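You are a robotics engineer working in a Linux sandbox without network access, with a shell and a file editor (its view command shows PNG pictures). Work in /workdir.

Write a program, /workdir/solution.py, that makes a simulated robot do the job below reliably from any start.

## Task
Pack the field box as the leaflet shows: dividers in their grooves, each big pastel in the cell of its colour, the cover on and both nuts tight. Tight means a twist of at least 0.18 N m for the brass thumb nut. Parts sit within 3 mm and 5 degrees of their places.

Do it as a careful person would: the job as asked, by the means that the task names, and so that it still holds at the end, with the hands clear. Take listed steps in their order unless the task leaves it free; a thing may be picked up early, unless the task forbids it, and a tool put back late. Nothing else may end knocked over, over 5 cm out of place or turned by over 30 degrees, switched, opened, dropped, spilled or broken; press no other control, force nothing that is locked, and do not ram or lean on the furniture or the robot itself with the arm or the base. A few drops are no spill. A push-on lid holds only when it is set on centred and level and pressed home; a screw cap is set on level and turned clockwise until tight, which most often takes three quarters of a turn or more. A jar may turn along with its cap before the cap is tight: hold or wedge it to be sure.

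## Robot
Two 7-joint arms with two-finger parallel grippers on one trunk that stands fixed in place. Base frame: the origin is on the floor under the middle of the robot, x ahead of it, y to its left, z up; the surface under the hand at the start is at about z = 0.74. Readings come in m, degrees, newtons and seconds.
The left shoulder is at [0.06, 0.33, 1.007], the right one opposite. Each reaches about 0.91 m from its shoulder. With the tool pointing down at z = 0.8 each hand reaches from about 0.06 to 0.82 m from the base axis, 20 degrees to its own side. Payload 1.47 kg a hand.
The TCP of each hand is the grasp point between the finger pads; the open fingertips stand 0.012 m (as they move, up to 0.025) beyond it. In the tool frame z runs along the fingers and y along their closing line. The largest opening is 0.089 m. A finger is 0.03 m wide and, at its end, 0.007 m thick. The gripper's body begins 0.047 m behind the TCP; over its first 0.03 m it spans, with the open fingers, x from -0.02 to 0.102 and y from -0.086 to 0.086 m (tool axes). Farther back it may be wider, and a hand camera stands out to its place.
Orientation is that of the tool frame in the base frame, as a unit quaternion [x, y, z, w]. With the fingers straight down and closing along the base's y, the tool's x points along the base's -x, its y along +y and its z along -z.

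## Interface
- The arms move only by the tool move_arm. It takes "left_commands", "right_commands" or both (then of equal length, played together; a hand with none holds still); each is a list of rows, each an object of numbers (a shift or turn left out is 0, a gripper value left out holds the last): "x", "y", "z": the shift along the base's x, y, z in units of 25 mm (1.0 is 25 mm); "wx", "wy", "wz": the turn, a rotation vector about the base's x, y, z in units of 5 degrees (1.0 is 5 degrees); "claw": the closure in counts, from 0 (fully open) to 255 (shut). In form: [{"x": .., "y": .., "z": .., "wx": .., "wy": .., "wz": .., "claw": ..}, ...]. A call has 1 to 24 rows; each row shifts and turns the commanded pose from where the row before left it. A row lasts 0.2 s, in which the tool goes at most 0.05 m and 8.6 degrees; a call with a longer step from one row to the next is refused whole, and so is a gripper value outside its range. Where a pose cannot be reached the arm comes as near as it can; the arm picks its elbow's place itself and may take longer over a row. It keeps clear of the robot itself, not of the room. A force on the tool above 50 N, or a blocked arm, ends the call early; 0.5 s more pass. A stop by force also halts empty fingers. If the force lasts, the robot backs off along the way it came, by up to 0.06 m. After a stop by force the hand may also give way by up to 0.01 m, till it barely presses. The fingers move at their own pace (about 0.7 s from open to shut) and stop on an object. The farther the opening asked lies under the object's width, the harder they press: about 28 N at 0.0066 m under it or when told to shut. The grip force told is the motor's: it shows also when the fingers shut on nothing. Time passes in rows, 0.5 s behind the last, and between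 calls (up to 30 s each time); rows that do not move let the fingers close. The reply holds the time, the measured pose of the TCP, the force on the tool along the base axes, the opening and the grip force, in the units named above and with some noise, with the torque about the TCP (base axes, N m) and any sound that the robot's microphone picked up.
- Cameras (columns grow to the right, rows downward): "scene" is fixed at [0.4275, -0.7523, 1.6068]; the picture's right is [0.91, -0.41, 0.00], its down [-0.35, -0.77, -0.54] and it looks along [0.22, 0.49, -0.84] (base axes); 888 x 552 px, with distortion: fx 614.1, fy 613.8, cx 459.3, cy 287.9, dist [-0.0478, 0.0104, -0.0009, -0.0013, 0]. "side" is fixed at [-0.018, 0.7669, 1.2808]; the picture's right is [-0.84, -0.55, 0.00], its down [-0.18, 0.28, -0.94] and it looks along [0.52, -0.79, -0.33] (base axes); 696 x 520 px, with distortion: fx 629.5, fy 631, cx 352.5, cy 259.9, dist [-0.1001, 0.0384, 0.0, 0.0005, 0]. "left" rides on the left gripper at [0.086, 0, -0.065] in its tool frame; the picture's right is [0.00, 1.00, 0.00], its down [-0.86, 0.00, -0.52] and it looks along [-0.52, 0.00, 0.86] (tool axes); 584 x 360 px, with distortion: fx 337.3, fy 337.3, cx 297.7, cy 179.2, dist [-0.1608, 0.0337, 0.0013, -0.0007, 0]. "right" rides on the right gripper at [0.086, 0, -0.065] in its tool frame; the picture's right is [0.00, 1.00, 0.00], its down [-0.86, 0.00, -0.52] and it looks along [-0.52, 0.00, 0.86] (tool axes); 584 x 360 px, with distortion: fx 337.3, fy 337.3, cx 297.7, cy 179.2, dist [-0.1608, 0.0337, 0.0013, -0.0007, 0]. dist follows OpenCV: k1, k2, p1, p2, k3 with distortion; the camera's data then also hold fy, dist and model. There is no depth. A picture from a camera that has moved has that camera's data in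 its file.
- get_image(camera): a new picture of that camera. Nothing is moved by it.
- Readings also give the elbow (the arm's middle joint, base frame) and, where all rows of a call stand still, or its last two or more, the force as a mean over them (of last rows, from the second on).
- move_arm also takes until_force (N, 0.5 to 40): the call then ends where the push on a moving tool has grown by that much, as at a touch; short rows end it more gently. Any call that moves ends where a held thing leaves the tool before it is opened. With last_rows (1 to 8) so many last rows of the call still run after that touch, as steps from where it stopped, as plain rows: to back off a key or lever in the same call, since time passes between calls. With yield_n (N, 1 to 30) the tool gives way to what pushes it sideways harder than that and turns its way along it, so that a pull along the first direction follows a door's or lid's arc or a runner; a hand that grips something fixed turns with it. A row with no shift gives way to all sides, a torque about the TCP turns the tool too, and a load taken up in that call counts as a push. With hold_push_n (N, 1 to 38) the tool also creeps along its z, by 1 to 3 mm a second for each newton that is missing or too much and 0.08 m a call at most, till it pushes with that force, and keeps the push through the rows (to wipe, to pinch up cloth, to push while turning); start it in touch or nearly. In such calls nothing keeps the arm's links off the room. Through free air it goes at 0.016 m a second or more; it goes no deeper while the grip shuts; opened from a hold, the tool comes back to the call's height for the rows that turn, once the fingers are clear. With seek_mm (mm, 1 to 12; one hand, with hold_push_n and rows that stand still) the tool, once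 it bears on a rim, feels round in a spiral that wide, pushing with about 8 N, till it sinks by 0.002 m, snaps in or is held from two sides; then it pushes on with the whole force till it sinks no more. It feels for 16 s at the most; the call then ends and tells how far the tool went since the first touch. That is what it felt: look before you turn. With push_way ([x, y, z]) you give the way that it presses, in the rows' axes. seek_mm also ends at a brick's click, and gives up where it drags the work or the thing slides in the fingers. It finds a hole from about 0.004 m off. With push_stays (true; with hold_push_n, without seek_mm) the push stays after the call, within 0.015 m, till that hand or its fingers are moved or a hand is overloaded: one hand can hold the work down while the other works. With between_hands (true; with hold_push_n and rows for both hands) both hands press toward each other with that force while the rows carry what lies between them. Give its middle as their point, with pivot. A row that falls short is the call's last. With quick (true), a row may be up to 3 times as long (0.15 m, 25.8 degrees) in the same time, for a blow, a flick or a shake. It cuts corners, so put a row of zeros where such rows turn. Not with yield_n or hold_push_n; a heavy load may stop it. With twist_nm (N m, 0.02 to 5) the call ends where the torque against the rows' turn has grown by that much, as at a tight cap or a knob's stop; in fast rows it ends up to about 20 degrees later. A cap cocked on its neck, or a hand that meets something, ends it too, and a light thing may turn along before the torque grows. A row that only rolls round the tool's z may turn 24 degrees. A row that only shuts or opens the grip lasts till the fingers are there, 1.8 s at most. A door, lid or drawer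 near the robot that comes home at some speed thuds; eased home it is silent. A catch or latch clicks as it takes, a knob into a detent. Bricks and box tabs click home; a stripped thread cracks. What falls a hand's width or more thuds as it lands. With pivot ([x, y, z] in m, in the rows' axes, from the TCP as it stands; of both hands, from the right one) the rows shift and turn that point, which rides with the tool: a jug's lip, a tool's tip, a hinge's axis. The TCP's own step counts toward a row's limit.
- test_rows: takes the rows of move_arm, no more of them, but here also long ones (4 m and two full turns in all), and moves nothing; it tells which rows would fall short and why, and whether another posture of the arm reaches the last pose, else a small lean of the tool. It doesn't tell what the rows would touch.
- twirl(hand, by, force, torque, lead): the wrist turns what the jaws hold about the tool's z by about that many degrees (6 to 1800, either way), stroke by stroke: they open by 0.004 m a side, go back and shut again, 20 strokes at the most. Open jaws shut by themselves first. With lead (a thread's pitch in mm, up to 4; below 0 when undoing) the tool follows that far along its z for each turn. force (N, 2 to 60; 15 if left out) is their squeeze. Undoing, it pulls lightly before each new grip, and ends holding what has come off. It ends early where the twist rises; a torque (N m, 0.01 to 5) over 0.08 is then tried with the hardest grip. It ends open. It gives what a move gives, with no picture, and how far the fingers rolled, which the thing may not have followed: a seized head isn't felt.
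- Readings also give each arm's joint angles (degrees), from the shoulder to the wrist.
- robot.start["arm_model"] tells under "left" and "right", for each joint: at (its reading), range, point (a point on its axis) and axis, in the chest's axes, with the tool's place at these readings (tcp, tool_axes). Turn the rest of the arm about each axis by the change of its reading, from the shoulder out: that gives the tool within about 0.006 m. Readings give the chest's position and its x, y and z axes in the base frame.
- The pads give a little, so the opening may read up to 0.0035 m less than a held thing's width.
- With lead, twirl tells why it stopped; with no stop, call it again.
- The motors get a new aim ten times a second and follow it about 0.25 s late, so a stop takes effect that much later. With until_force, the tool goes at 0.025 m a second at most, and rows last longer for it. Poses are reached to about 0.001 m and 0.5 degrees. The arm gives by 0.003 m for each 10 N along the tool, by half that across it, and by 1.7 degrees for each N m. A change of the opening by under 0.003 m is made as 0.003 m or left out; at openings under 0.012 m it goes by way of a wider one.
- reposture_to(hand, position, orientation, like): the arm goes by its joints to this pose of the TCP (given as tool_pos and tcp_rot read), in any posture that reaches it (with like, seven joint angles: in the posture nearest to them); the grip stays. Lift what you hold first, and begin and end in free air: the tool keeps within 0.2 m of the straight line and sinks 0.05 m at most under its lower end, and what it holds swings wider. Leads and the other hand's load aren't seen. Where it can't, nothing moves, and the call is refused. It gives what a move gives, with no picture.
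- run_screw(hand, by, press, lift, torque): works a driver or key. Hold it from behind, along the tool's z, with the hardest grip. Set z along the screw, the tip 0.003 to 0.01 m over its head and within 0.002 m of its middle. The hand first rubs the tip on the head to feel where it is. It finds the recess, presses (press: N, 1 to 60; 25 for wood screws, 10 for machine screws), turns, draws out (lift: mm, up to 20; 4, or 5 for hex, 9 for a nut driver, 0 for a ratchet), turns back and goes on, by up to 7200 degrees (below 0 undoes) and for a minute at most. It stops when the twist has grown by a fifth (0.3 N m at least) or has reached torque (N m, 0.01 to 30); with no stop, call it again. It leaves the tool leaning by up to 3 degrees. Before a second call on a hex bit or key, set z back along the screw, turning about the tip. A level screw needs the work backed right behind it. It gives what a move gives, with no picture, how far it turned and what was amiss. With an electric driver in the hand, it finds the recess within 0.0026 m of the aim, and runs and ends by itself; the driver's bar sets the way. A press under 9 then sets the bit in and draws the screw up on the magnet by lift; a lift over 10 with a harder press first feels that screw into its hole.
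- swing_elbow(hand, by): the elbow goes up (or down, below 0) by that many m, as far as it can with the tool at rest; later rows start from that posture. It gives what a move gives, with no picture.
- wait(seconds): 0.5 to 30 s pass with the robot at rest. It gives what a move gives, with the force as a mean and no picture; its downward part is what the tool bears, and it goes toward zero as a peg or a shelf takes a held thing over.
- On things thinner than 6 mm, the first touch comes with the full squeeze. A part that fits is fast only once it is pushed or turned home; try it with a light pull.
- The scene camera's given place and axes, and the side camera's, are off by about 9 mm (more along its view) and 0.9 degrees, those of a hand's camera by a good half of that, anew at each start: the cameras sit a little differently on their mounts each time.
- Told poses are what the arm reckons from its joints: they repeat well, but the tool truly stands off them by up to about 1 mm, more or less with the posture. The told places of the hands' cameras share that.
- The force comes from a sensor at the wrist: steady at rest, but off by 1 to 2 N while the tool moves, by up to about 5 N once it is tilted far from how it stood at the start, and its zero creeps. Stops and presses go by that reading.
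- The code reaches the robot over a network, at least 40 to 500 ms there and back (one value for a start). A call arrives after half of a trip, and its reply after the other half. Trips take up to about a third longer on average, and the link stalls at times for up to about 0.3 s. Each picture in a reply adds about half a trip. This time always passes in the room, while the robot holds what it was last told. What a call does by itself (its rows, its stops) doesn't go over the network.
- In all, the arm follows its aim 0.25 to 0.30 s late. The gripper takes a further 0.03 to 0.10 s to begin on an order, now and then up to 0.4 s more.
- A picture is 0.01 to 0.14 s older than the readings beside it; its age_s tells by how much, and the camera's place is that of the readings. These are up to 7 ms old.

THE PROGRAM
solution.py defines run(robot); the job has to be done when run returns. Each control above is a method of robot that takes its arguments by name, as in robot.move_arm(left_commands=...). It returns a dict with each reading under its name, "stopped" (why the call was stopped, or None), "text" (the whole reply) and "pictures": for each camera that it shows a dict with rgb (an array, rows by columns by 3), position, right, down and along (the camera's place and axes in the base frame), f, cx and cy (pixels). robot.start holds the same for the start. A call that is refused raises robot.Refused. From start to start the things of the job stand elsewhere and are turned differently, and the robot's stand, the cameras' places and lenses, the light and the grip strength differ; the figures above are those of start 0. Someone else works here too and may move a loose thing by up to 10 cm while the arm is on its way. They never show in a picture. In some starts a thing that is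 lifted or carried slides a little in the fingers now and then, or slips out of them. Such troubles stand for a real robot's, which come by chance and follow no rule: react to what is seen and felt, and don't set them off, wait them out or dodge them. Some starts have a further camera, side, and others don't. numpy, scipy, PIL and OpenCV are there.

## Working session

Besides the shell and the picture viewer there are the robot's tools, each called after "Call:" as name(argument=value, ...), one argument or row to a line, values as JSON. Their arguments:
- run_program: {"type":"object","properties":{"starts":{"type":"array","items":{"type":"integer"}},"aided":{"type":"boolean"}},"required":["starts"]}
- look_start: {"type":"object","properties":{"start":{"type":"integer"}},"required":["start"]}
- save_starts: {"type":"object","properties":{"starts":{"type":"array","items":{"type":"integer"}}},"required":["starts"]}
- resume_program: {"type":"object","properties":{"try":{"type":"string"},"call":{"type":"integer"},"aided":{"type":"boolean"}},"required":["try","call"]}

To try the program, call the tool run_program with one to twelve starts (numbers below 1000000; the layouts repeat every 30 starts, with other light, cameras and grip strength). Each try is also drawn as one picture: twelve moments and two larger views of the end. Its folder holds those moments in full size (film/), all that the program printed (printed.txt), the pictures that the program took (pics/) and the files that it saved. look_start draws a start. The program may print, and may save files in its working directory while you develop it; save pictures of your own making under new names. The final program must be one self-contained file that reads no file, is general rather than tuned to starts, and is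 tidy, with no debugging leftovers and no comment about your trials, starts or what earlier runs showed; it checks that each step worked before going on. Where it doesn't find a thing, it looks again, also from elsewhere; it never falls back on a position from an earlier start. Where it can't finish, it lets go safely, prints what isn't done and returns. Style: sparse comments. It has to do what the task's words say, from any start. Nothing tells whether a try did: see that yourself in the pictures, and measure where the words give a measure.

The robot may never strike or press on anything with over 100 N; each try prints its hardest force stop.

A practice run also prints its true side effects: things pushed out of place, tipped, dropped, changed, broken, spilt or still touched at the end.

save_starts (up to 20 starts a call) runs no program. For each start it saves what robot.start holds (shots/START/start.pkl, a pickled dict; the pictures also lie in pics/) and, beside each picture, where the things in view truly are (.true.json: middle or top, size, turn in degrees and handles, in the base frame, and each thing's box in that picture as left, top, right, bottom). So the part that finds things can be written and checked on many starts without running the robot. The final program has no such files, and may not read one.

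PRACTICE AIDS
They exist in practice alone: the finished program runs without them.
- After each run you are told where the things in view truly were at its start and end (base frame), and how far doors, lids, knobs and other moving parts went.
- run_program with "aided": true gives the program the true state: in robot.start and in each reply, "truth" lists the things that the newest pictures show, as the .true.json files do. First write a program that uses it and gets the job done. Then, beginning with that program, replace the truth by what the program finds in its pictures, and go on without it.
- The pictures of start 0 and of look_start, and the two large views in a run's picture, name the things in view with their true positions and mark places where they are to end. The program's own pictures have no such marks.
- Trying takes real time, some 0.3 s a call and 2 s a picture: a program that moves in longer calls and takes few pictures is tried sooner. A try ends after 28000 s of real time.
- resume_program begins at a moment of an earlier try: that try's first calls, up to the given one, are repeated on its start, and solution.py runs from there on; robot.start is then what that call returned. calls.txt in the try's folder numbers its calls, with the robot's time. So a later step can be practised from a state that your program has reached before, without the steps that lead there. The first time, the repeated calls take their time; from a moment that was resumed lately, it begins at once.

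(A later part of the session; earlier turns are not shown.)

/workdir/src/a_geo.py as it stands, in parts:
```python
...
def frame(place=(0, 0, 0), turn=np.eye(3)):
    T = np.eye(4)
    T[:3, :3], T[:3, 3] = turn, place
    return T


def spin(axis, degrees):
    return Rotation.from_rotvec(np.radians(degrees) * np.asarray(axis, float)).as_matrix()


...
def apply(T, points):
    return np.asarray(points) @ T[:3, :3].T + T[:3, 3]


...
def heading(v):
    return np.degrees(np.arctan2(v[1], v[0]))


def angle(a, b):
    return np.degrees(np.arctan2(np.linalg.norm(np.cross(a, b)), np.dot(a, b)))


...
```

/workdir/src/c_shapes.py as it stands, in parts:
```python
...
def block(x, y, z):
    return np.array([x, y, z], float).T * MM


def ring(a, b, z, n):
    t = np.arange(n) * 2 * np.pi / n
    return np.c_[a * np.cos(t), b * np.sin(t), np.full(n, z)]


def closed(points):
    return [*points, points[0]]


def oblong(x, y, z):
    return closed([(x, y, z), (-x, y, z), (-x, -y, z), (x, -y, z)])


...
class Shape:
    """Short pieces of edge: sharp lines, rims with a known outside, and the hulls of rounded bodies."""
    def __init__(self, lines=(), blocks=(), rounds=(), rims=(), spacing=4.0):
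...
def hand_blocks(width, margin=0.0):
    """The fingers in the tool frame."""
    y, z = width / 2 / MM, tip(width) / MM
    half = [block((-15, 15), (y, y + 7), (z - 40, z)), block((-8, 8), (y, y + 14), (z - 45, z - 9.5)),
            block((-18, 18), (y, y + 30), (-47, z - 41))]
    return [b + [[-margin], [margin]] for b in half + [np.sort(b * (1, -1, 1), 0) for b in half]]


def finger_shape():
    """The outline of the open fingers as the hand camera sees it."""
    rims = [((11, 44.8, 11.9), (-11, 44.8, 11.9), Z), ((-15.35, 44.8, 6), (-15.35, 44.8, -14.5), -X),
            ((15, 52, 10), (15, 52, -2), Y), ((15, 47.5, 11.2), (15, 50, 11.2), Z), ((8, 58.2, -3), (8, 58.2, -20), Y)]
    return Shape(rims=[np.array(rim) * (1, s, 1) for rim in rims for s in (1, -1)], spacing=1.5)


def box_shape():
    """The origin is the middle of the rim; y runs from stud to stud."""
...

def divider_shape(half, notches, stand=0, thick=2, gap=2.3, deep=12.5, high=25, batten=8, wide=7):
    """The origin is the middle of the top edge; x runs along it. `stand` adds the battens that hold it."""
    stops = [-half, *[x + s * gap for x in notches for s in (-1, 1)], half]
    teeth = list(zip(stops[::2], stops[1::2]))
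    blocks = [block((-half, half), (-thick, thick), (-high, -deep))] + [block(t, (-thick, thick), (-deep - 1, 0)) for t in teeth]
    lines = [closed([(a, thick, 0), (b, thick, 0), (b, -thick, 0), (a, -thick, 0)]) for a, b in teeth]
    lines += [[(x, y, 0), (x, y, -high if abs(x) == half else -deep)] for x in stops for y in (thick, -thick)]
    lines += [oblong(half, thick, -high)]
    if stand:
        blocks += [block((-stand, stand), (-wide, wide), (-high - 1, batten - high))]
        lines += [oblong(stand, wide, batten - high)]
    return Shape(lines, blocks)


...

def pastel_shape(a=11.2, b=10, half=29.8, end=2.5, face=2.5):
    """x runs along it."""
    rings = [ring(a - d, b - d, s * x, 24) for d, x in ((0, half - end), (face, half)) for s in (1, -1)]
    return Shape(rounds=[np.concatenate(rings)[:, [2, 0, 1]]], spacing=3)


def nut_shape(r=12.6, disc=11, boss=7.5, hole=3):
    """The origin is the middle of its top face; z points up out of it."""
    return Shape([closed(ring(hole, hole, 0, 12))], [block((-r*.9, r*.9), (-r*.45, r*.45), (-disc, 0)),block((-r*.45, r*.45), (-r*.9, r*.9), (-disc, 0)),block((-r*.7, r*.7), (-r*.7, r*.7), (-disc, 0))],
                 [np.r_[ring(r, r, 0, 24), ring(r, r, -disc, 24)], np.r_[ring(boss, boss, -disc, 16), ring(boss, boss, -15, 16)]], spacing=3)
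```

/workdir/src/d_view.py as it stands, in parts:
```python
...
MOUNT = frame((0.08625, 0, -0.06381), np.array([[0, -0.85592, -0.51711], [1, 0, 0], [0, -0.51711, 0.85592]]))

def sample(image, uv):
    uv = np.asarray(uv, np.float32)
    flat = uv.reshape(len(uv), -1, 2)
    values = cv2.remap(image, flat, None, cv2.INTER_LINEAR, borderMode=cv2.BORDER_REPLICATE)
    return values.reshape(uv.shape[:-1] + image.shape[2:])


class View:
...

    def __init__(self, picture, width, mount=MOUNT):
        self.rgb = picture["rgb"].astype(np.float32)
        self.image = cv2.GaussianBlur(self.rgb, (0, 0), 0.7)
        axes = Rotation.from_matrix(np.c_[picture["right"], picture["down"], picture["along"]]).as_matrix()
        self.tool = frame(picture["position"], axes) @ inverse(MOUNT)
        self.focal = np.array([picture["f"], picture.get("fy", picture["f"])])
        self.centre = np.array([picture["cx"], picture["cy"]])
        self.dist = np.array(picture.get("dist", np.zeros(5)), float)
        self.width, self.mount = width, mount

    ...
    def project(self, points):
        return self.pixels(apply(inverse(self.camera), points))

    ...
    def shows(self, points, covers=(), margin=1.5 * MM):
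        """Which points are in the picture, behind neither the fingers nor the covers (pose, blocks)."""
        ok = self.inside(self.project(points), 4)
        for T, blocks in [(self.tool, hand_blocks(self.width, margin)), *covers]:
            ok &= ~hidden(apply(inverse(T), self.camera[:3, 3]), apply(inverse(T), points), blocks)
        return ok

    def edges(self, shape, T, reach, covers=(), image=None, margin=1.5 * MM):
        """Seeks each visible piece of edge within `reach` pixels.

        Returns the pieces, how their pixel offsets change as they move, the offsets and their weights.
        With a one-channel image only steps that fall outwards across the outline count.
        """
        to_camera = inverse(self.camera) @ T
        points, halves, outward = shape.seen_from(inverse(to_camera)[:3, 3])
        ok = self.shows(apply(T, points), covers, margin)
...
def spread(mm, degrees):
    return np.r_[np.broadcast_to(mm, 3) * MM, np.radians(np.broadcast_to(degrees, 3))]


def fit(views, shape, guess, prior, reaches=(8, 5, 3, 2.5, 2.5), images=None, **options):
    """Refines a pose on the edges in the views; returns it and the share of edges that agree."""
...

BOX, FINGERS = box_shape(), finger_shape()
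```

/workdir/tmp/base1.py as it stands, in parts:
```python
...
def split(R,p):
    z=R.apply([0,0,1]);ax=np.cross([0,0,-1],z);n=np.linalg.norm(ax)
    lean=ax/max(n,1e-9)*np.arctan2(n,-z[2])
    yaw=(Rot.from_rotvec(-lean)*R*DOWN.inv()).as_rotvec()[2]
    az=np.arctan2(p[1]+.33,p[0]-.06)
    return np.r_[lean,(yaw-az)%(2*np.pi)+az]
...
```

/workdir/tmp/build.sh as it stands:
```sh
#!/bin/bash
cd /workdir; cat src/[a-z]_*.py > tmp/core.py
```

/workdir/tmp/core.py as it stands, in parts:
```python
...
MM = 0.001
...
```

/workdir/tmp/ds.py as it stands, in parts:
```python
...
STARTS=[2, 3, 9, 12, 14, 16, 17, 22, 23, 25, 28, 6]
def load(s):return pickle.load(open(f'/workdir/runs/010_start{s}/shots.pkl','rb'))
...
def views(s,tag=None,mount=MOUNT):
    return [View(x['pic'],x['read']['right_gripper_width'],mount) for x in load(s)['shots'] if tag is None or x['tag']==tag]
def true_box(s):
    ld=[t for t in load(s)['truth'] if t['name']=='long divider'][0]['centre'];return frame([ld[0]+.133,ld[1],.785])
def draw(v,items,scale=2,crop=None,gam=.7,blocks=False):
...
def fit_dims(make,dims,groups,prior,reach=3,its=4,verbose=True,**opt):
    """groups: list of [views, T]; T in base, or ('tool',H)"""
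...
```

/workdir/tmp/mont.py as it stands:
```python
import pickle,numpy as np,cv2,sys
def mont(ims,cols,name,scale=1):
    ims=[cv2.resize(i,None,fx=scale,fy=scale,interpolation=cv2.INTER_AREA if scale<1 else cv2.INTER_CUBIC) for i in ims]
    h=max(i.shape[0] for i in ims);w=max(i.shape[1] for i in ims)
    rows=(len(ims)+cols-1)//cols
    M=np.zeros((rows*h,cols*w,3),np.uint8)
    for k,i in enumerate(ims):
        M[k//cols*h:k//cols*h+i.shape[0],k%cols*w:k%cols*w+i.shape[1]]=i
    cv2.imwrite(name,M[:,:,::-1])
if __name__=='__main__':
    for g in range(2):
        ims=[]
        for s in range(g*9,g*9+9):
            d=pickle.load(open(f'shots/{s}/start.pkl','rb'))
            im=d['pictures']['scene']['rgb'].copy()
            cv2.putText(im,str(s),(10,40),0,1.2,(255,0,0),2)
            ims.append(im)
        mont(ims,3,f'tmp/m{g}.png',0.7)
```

```bash
cd /workdir; python - <<'E'
s=open('src/c_shapes.py').read()
a=s.index('def divider_shape');b=s.index('def pastel_shape')
s=s[:a]+'''def divider_shape(half, notches, stand=0):
    """The origin is the middle of the top edge; x runs along it. `stand` adds the battens that hold it."""
    stops = [-half, *[x + s for x in notches for s in (-2.5, 2.5)], half]
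    teeth = list(zip(stops[::2], stops[1::2]))
    blocks = [block((-half, half), (-2, 2), (-25, -12.5))] + [block(t, (-2, 2), (-13, 0)) for t in teeth]
    lines = [closed([(a, 2, 0), (b, 2, 0), (b, -2, 0), (a, -2, 0)]) for a, b in teeth] + [oblong(half, 2, -25)]
    lines += [[(x, y, 0), (x, y, -25 if abs(x) == half else -12.5)] for x in stops for y in (2, -2)]
    if stand:
        blocks.append(block((-stand, stand), (-10.5, 10.5), (-26, -17)))
        lines += [[(-stand, y, -17), (stand, y, -17)] for y in (10.5, -10.5)]
    return Shape(lines, blocks)


def cover_shape():
    """The origin is the middle of the plate's top; y runs from hole to hole."""
    holes = [closed(ring(3.9, 3.9, 0, 16) + (0, y, 0)) for y in (99.8, -99.8)]
    handle = np.array(oblong(7.4, 39.4, 0) + oblong(7.4, 39.4, 25), float)
    return Shape([oblong(78.7, 110, 0), *holes], [block((-7, 7), (-39, 39), (0, 24))], [handle])


'''+s[b:]
open('src/c_shapes.py','w').write(s)
s=open('src/d_view.py').read()
s=s.replace('''BOX, FINGERS = box_shape(), finger_shape()
''','').rstrip()+'\n'
s=s.replace('''def sample(image''','''# Each stuff's red-green and yellow-blue tint, with the grey board taken as white.
PAINTS = {"green": (-0.69, 0.57), "teal": (-0.91, -0.47), "blue": (-0.28, -1.16), "purple": (0.49, -0.53),
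          "yellow": (0.25, 1.04), "orange": (0.92, 1.05), "red": (1.54, 0.79), "brown": (0.51, 0.50)}
TINTS = {**PAINTS, "brass": (0.35, 0.80), "wood": (0.28, 0.43), "dark wood": (0.32, 0.31), "grey": (0.0, 0.0),
         "cloth": (-0.24, -0.47)}


def tint_of(rgb):
    r, g, b = np.moveaxis(rgb / (rgb.mean(-1, keepdims=True) + 0.015), -1, 0)
    return np.stack([r - g, (r + g) / 2 - b], -1)


def sample(image''')
s=s.replace('''def __init__(self, picture, width, mount=MOUNT):''','''def __init__(self, picture, width, mount=MOUNT, white=128.0):''').replace('self.width, self.mount = width, mount','self.width, self.mount, self.white = width, mount, white')
s=s.replace('''    def edges(self''','''    def clear(self):
        """Where the picture shows the room and not the hand."""
        mask = np.zeros(self.rgb.shape[:2], np.float32)
        mask[1:-1, 1:-1] = 1
        for low, high in hand_blocks(self.width, 1.5 * MM):
            corners = low + np.array(list(np.ndindex(2, 2, 9))) / (1, 1, 8) * (high - low)
            cv2.fillConvexPoly(mask, cv2.convexHull(np.int32(self.project(apply(self.tool, corners)))), 0)
        return mask

    def like(self, stuff):
        """For each pixel, from 0 to 1, how much nearer its tint is to this stuff's than to any other's."""
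        rgb = cv2.GaussianBlur(self.rgb, (0, 0), 1.1) / self.white
        tint = tint_of(rgb)
        far = {name: np.hypot(tint[..., 0] - u, tint[..., 1] - v) for name, (u, v) in TINTS.items()}
        own = far.pop(stuff)
        if stuff in ("yellow", "orange", "brass"):
            far.pop("yellow" if stuff == "brass" else "brass")
        other = np.min(list(far.values()), 0)
        share = np.clip((other / (own + other) - 0.25) * 2, 0, 1)
        if stuff == "brass":
            glare = np.clip((self.rgb[..., :2].min(2) - 215) / 20, 0, 1) * np.clip((tint[..., 1] - 0.04) / 0.08, 0, 1)
            share = np.maximum(share, glare)
        return share.astype(np.float32)

    def scan(self, image, centre, radius, size, yaws, count=1, border=8 * MM):
        """The best level poses for an oblong that is bright in the image, with its contrast to its border."""
        pitch = max(1.5 * MM, radius / 160)
        ticks = np.arange(-radius, radius, pitch)
        grid = centre + ticks[:, None, None] * X + ticks[:, None] * Y
        uv = self.project(grid)
        valid = sample(self.clear(), uv)
        plan = sample(image, uv) * valid
        reach = int((np.hypot(*size) / 2 + 1.5 * border) / pitch)
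        u, v = np.mgrid[-reach:reach + 1, -reach:reach + 1] * pitch
        scores = []
        for yaw in np.radians(yaws):
            out = np.maximum(np.abs(u * np.cos(yaw) + v * np.sin(yaw)) - size[0] / 2,
                             np.abs(v * np.cos(yaw) - u * np.sin(yaw)) - size[1] / 2)
            means = []
            for part in (out <= 0, (out > 2 * MM) & (out < 2 * MM + border)):
                kernel = (part / part.sum()).astype(np.float32)
                total, seen = (cv2.filter2D(p, -1, kernel, borderType=cv2.BORDER_CONSTANT) for p in (plan, valid))
                means.append((total / np.maximum(seen, 0.05), seen))
            (inner, seen), (outer, _) = means
            scores.append((inner - outer) * np.clip(seen * 2.5 - 1.25, 0, 1))
        best, turn = np.max(scores, 0), np.argmax(scores, 0)
        found = []
        for _ in range(count):
            at = np.unravel_index(best.argmax(), best.shape)
            found.append((float(best[at]), frame(grid[at], spin(Z, yaws[turn[at]]))))
            best[np.linalg.norm(grid - grid[at], axis=2) < max(min(size), 20 * MM)] = -1
        return found

    def edges(self''')
open('src/d_view.py','w').write(s)
E
cat >> src/c_shapes.py <<'E'


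FINGERS, BOX, COVER, PASTEL, NUT = finger_shape(), box_shape(), cover_shape(), pastel_shape(), nut_shape()
E
tmp/build.sh
cat >> tmp/ds.py <<'E'
def calviews(s):
    M=pickle.load(open('/workdir/tmp/cal.pkl','rb'));V=views(s,None,M[s][0]);b=M[s][1][:3,3];rng=np.random.default_rng(0)
    P=np.c_[b[0]+rng.uniform(-.2,-.16,200),b[1]+rng.uniform(0,.15,200),np.full(200,.751)]
    wb=np.median(np.concatenate([sample(v.image,v.project(P[v.shows(P)])) for v in V[1:3]]),0)
    for v in V:v.white=wb
    return V,M[s][1],M[s][1][:3,3]-true_box(s)[:3,3]+[0,0,.0012]
E
cat > tmp/t5.py <<'E'
import sys;sys.path.insert(0,'/workdir/tmp')
from ds import *
import time
ims=[];G=[]
for s in STARTS:
    V,B,off=calviews(s);D=load(s);out=[]
    for k,x in enumerate(D['shots']):
        if not x['tag'].endswith('pastel'):continue
        col=x['tag'].split()[1];t=[t for t in x['truth'] if t['name']==x['tag']][0];c=np.array(t['centre'])+off
        vs=V[k:k+2];t0=time.time();I=[v.like(col) for v in vs]
        sc,T=vs[0].scan(I[0],np.r_[c[:2],.762],.15,(.056,.02),np.arange(0,180,10))[0]
        T1,q1=fit(vs[:1],PASTEL,T,spread(5,(.01,12,10)),(10,6,4,3),I[:1])
        T2,q2=fit(vs,PASTEL,T1,spread(8,(.01,15,10)),(20,10,6,4,3),I)
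        T3,q3=fit(vs,PASTEL,T2,spread(1,(.01,3,3)),(2.5,2.5))
        def e(T):return '(%4.1f %4.1f %4.1f y%4.1f p%3.0f)'%(*(T[:3,3]-c)*1e3,(heading(T[:3,0])-t['yaw']+90)%180-90,abs(90-angle(T[:3,0],Z)))
        print(s,'%6s %.2f'%(col,sc),e(T1),'%.2f'%q1,e(T2),'%.2f'%q2,e(T3),'%.2f'%q3,t['tilt'],'%.1f'%(time.time()-t0))
        G.append([vs,T3,I])
        if col=='brown' or q2<.7:
            ims+=[draw(v,[(PASTEL,T2)],crop=(c,80)) for v in vs];w=copy.copy(vs[1]);w.rgb=np.dstack([I[1]*255]*3);ims.append(draw(w,[],crop=(c,80)))
mont(ims[:36],6,'tmp/a.png',.95)
d=fit_dims(pastel_shape,dict(a=11.2,b=10,half=29.8,end=2.5,face=2.5),[g[:2] for g in G[::2]],spread(2,(.01,3,3)),reach=2.5)
E
python tmp/t5.py | sed 's/np.float64//g'
```

```text
2    red 0.98 (-0.4  0.8 -7.2 y 1.1 p 14) 0.82 ( 0.5  0.1 -2.0 y-0.2 p  4) 0.61 ( 0.4  0.5 -1.3 y 0.1 p  1) 0.71 0 0.3
2  brown 0.88 (-0.2  0.7 -4.5 y-0.5 p  8) 0.74 (-0.8  0.5 -1.7 y-1.0 p  1) 0.59 (-0.9  0.7 -0.4 y-0.4 p  1) 0.67 0 0.2
2  green 0.98 ( 0.7  0.5 -2.5 y 0.0 p 15) 0.83 ( 0.4  0.5  0.7 y 0.1 p 21) 0.66 ( 0.9  0.6  0.4 y-0.5 p 20) 0.70 19 0.2
2 yellow 0.98 ( 2.2  1.3 -0.1 y 0.4 p  8) 0.74 ( 2.5  1.2  1.7 y 0.1 p  0) 0.64 ( 2.3  1.4  2.1 y 0.1 p  0) 0.66 0 0.2
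2 orange 0.99 ( 1.8  1.0 -2.0 y-1.1 p  5) 0.76 ( 1.9  1.3 -2.5 y-1.1 p  7) 0.65 ( 2.0  1.5 -1.4 y-0.5 p  6) 0.78 8 0.2
2   blue 0.95 ( 2.4  2.1 -6.0 y-0.1 p 13) 0.76 ( 1.6  0.5 -0.7 y-0.3 p 25) 0.70 ( 1.7  0.8  0.3 y-0.1 p 23) 0.77 24 0.2
3    red 0.99 ( 0.1  0.1 -7.0 y 0.3 p  0) 0.77 (-0.2 -0.5 -1.0 y 4.3 p 14) 0.61 ( 0.0  0.0  0.2 y 3.2 p 12) 0.69 0 0.2
3 yellow 0.96 ( 0.1 -0.1 -0.7 y-0.8 p  1) 0.87 (-0.0 -0.3  1.4 y-0.5 p  4) 0.64 ( 0.2 -0.5  1.3 y-0.6 p  5) 0.71 176 0.2
3  brown 0.87 ( 0.0  0.2 -3.6 y-1.6 p 14) 0.69 (-0.8  0.2 -2.8 y-0.5 p  0) 0.51 (-0.4  0.1 -1.7 y-0.4 p  1) 0.72 0 0.2
3   blue 0.97 (-0.1  0.2 -2.3 y-0.2 p  5) 0.75 (-0.2  0.2 -2.9 y-0.0 p  5) 0.72 (-0.1 -0.0 -2.2 y 0.2 p  6) 0.82 0 0.2
3 orange 0.99 (-1.1 -0.3 -4.1 y-0.9 p  8) 0.70 (-0.9 -0.4 -2.7 y-0.8 p  2) 0.57 (-0.8  0.0 -2.5 y-1.0 p  3) 0.73 9 0.2
3  green 0.98 ( 0.0  0.2 -0.8 y 0.9 p  2) 0.73 ( 0.1  0.2 -1.2 y 0.8 p  1) 0.63 ( 0.3 -0.0 -1.4 y 0.3 p  1) 0.77 9 0.2
9  brown 0.89 (-0.3  0.3 -4.1 y-0.8 p 11) 0.71 (-1.2  0.4 -1.0 y-1.2 p  2) 0.51 (-1.3  0.5  0.5 y-0.4 p  0) 0.72 0 0.2
9 yellow 0.99 ( 1.1  0.2 -3.8 y 0.2 p  9) 0.82 (-0.1  0.1 -2.2 y 0.2 p 22) 0.63 ( 0.4  0.2 -1.5 y 0.8 p 24) 0.72 22 0.2
9 purple 0.99 (-0.9  0.2 -1.9 y-0.4 p  5) 0.84 (-0.8  0.2 -2.6 y-0.3 p  4) 0.64 (-1.0  0.4 -1.0 y-0.5 p  2) 0.68 22 0.2
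9  green 0.98 ( 0.4  0.1 -2.2 y 0.1 p  0) 0.78 ( 0.5 -0.3  0.4 y 0.3 p  4) 0.71 ( 0.3  0.1 -0.1 y 0.6 p  1) 0.79 0 0.2
12  brown 0.90 (-0.6  0.1 -4.0 y-0.5 p 11) 0.75 (-0.5 -0.1 -4.5 y-0.9 p  8) 0.51 (-0.6 -0.4 -3.8 y-1.5 p  9) 0.65 0 0.2
12 purple 0.98 (-0.6  0.0 -2.0 y 0.0 p  9) 0.82 (-0.6  0.0 -3.5 y 0.2 p  5) 0.68 (-0.9  0.0 -1.8 y 0.2 p  2) 0.70 0 0.2
12  green 0.95 (-1.1  0.2 -1.6 y-0.4 p 22) 0.89 (-0.8 -0.0 -2.0 y-0.3 p 21) 0.74 (-0.6  0.1 -1.8 y-0.4 p 21) 0.80 38 0.2
12   blue 0.97 (-0.3  0.5 -2.6 y 0.3 p  7) 0.72 (-0.1  0.1 -2.3 y-0.8 p  1) 0.62 ( 0.0  0.2 -1.1 y 0.3 p  3) 0.72 0 0.2
12 orange 0.97 (-1.3 -1.8  1.0 y 0.7 p 12) 0.77 (-0.9 -1.4  0.5 y 1.0 p  4) 0.60 (-0.7 -0.7  0.5 y 0.4 p  1) 0.74 175 0.2
14  brown 0.89 (-0.3  0.0 -5.3 y 0.4 p  9) 0.68 (-0.7 -0.1 -3.4 y-0.4 p  0) 0.55 (-0.6 -0.2 -2.0 y 0.2 p  1) 0.67 0 0.2
14 orange 1.00 (-0.1 -0.5 -3.5 y-0.6 p  6) 0.73 (-0.0 -1.0 -1.6 y-1.0 p  2) 0.68 (-0.3 -0.4 -0.8 y-1.0 p  0) 0.65 0 0.2
14 yellow 0.99 ( 1.6 -1.0  0.9 y 0.5 p  4) 0.73 (-0.5 -0.9 -2.4 y 1.1 p 17) 0.54 ( 0.1 -0.6 -2.1 y 0.2 p 18) 0.69 17 0.2
14  green 0.98 (-0.2 -0.1  1.2 y-0.1 p  1) 0.73 (-0.0 -0.3 -0.3 y 0.8 p  3) 0.70 (-0.1 -0.1 -0.3 y 0.0 p  2) 0.64 0 0.2
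14   blue 0.95 (-0.7 -0.0 -3.2 y-0.1 p 10) 0.78 (-0.9 -0.3 -3.5 y-0.0 p  2) 0.69 (-0.6 -0.2 -3.2 y 0.7 p  5) 0.65 27 0.2
16   teal 0.99 ( 0.4 -0.5 -3.1 y 0.4 p  9) 0.70 ( 0.4 -0.4 -3.7 y 0.5 p  8) 0.55 ( 0.2 -0.8 -3.7 y 0.7 p  8) 0.61 0 0.2
16  brown 0.86 (-0.3 -0.2 -2.6 y-1.1 p 12) 0.69 (-0.6 -0.2 -3.0 y-1.2 p  1) 0.58 (-0.3 -0.2 -1.5 y-0.5 p  2) 0.70 0 0.2
16  green 1.00 (-0.3 -0.2  0.8 y 0.5 p  5) 0.84 (-0.0 -0.1 -0.3 y 0.5 p  5) 0.71 (-0.1  0.2 -1.0 y 1.3 p  4) 0.74 0 0.2
16   blue 0.91 (-0.3  0.6 -6.3 y-0.4 p  7) 0.66 (-0.3  0.5 -5.9 y-0.3 p  8) 0.42 ( 0.0  0.6 -5.5 y-0.1 p  8) 0.52 71 0.2
16 orange 0.98 (-0.8 -1.0  0.1 y 1.3 p  6) 0.81 (-0.8 -1.0 -0.3 y 1.6 p  6) 0.65 (-0.3 -0.7 -0.4 y 1.2 p  5) 0.68 175 0.2
17  brown 0.89 (-1.8 -1.3 -8.0 y-0.5 p  5) 0.74 (-1.6 -3.0 -6.4 y-0.4 p  2) 0.63 (-1.9 -2.6 -5.0 y 0.4 p  2) 0.66 0 0.2
17    red 0.97 (-2.1 -3.3  4.3 y-1.3 p  2) 0.60 (-1.1 -2.0 -3.8 y-1.3 p  4) 0.55 (-1.4 -1.8 -3.3 y-1.0 p  4) 0.54 29 0.2
17   teal 0.97 (-1.5 -1.9 -2.6 y 0.3 p  8) 0.62 (-0.9 -1.9 -2.0 y 1.5 p  4) 0.69 (-0.6 -1.5 -1.4 y 0.2 p  3) 0.73 9 0.2
17 purple 0.99 (-2.2 -1.1 -2.9 y-0.7 p  7) 0.84 (-1.9 -1.2 -3.6 y-0.7 p  8) 0.64 (-1.8 -1.2 -3.2 y-1.4 p  7) 0.63 0 0.2
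17 orange 0.95 (-2.2 -0.2 -4.2 y-1.4 p  8) 0.79 (-1.9 -0.3 -5.3 y-0.6 p  5) 0.61 (-1.8  0.4 -4.9 y-0.6 p  6) 0.66 0 0.2
17  green 0.97 (-1.7 -1.3 -2.0 y-0.2 p  1) 0.68 (-1.6 -1.3 -2.2 y 0.1 p  2) 0.57 (-2.0 -1.9 -3.2 y-0.0 p  2) 0.64 0 0.2
17 yellow 0.93 (-3.1 -1.7  1.2 y-0.1 p  7) 0.51 (-2.4 -2.0 -1.3 y 0.1 p  3) 0.51 (-2.7 -2.1 -2.8 y 0.2 p  2) 0.63 101 0.2
22    red 0.98 (-0.2 -0.8  0.9 y-0.2 p  0) 0.67 ( 0.0 -0.7 -1.5 y-0.3 p  7) 0.64 (-0.2 -0.6 -0.8 y-0.4 p  7) 0.69 9 0.2
22 yellow 0.97 (-0.0  0.4  1.8 y-0.7 p  9) 0.76 (-0.2  0.1  2.2 y-1.2 p  2) 0.59 (-0.4  0.3  1.7 y-0.8 p  2) 0.78 151 0.2
22  brown 0.85 (-0.8  0.7 -4.2 y-0.5 p 11) 0.68 (-0.8  0.6 -5.0 y 0.1 p  4) 0.54 (-0.8  0.9 -4.7 y 0.3 p  4) 0.59 0 0.2
22  green 0.98 (-0.1  0.3 -0.2 y 0.1 p  9) 0.77 ( 0.1 -0.0  1.6 y-0.7 p  6) 0.80 (-0.1  0.3  0.7 y-0.2 p  2) 0.78 0 0.2
22 orange 0.99 ( 0.1  0.2  1.2 y-0.7 p  6) 0.63 ( 0.4  1.3 -4.1 y-0.3 p  5) 0.60 ( 0.4  1.8 -3.4 y-0.9 p  6) 0.76 9 0.2
23    red 0.94 (-1.8 -0.9 -6.9 y-0.3 p  8) 0.81 (-0.6 -0.3 -1.8 y-0.7 p  2) 0.64 (-0.6  0.1 -0.3 y-0.1 p  1) 0.72 0 0.2
23 purple 0.96 (-1.7 -0.6 -3.4 y-1.2 p  9) 0.63 (-1.3 -1.2 -1.2 y-0.3 p  4) 0.64 (-1.4 -1.2 -2.0 y-0.3 p  2) 0.70 0 0.2
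23  brown 0.77 (-1.1 -0.6 -8.2 y-1.0 p 10) 0.75 (-1.1 -0.6 -9.4 y-0.8 p 11) 0.61 (-1.2 -0.2 -7.2 y-0.2 p 11) 0.62 9 0.2
23  green 0.99 (-1.3 -0.2 -1.3 y-0.7 p  2) 0.86 (-1.2 -0.3  1.5 y-0.5 p  7) 0.69 (-1.1 -0.4  1.8 y 0.3 p  6) 0.68 0 0.2
23 yellow 0.98 (-0.7 -1.4 -1.6 y-0.1 p 10) 0.66 (-0.8 -1.0 -1.8 y-0.3 p  6) 0.64 (-0.9 -0.5 -1.6 y 0.2 p  4) 0.73 0 0.2
23   blue 0.97 (-0.8 -0.6 -4.3 y 0.2 p  2) 0.81 (-1.1 -0.5 -2.8 y 0.2 p  1) 0.74 (-1.0 -0.4 -2.1 y 0.2 p  1) 0.72 0 0.2
23 orange 0.88 (-2.8 -0.8  0.3 y 0.7 p  5) 0.71 (-2.0 -1.1 -2.9 y 1.1 p  2) 0.66 (-2.0 -0.8 -2.9 y 0.6 p  3) 0.61 175 0.2
25    red 0.98 ( 0.0  0.8 -4.7 y-0.1 p  9) 0.79 (-0.2 -0.1 -3.9 y 0.0 p  1) 0.61 (-0.1  0.5 -3.3 y 0.8 p  3) 0.70 0 0.2
25   teal 0.96 (-0.8 -0.4 -3.6 y 1.2 p 10) 0.79 (-0.5 -0.5 -5.8 y 0.7 p  5) 0.60 (-0.7 -0.6 -5.2 y-0.0 p  4) 0.62 0 0.2
25  brown 0.89 (-0.4  0.1 -4.5 y 0.3 p 12) 0.68 (-0.5  0.1 -5.3 y 0.1 p  6) 0.54 (-0.9  0.4 -4.9 y 0.1 p  3) 0.50 0 0.2
25 orange 0.97 (-1.8 -1.7  2.6 y 0.2 p  3) 0.60 (-0.6 -0.9 -1.9 y 0.8 p 19) 0.60 (-0.6 -0.5 -0.7 y-0.2 p 18) 0.71 31 0.2
25   blue 0.98 (-0.8  0.3 -3.7 y 0.1 p  2) 0.79 (-0.6 -0.7 -6.2 y 0.7 p  9) 0.66 (-0.8 -0.8 -5.1 y 0.7 p  9) 0.67 0 0.2
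25  green 0.98 ( 0.6  1.3  4.6 y 0.3 p 16) 0.62 (-0.3 -1.5 -2.6 y 0.6 p 24) 0.65 (-0.6 -1.2 -2.6 y 0.9 p 23) 0.82 25 0.2
25 yellow 0.99 ( 0.4 -0.5  5.5 y 0.2 p  9) 0.72 (-0.4 -1.0  0.4 y 2.4 p  8) 0.66 ( 0.4 -0.1  0.6 y 1.6 p  6) 0.69 3 0.2
28    red 0.96 (-0.1 -0.4 -4.3 y 0.6 p  7) 0.69 (-0.1 -0.9 -3.0 y-0.0 p  6) 0.60 (-0.1 -0.6 -2.7 y 0.5 p  3) 0.64 0 0.2
28  brown 0.89 (-0.8 -0.2 -5.1 y 0.0 p  9) 0.65 (-1.1 -0.4 -3.4 y-0.8 p  0) 0.54 (-0.7 -0.4 -1.7 y 0.0 p  1) 0.64 0 0.2
28 yellow 0.98 (-1.1 -1.0 -3.5 y-0.0 p  8) 0.65 (-0.5 -1.9 -2.8 y 3.0 p 10) 0.61 (-0.8 -1.5 -1.8 y 3.0 p 10) 0.63 8 0.2
28  green 0.99 ( 0.4 -0.3 -1.8 y 0.5 p  2) 0.65 ( 0.2 -0.2 -1.3 y-0.1 p  1) 0.61 (-0.1  0.1 -1.4 y 0.1 p  3) 0.77 0 0.2
28   blue 0.95 (-0.4 -0.3 -6.4 y 0.8 p 16) 0.78 (-0.2 -1.5 -2.5 y-0.2 p 20) 0.57 (-0.3 -1.0 -2.4 y 0.1 p 20) 0.58 19 0.2
28 orange 0.97 ( 0.4 -1.1  1.8 y 1.6 p 20) 0.70 (-0.3 -0.5  0.2 y 0.7 p 12) 0.63 (-0.6 -0.4  0.0 y 0.7 p 12) 0.71 33 0.2
6    red 0.99 ( 0.2 -0.0 -1.3 y 0.2 p 10) 0.67 ( 0.1  0.1 -2.4 y-0.2 p  3) 0.64 (-0.1 -0.1 -2.1 y-0.4 p  3) 0.74 0 0.2
6  brown 0.94 (-0.3  0.2 -7.8 y 0.2 p  4) 0.77 (-0.3  0.1 -6.4 y 0.8 p  6) 0.67 (-0.1  0.6 -4.3 y 0.8 p  8) 0.69 0 0.2
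6 yellow 0.98 ( 1.0 -0.2  0.6 y-0.6 p  6) 0.81 ( 0.9 -0.6  2.4 y-1.2 p  3) 0.59 ( 0.9 -0.6  1.9 y-1.1 p  5) 0.72 176 0.2
6  green 0.94 (-0.9 -0.5  4.5 y 0.6 p 14) 0.63 ( 0.4 -1.2 -1.5 y 1.4 p  3) 0.61 ( 0.9 -1.2  0.0 y 1.0 p  3) 0.64 149 0.2
{'a': (11.2), 'b': (10.03), 'half': (29.62), 'end': (2.5), 'face': (2.5)} 0.5363085590168335
```

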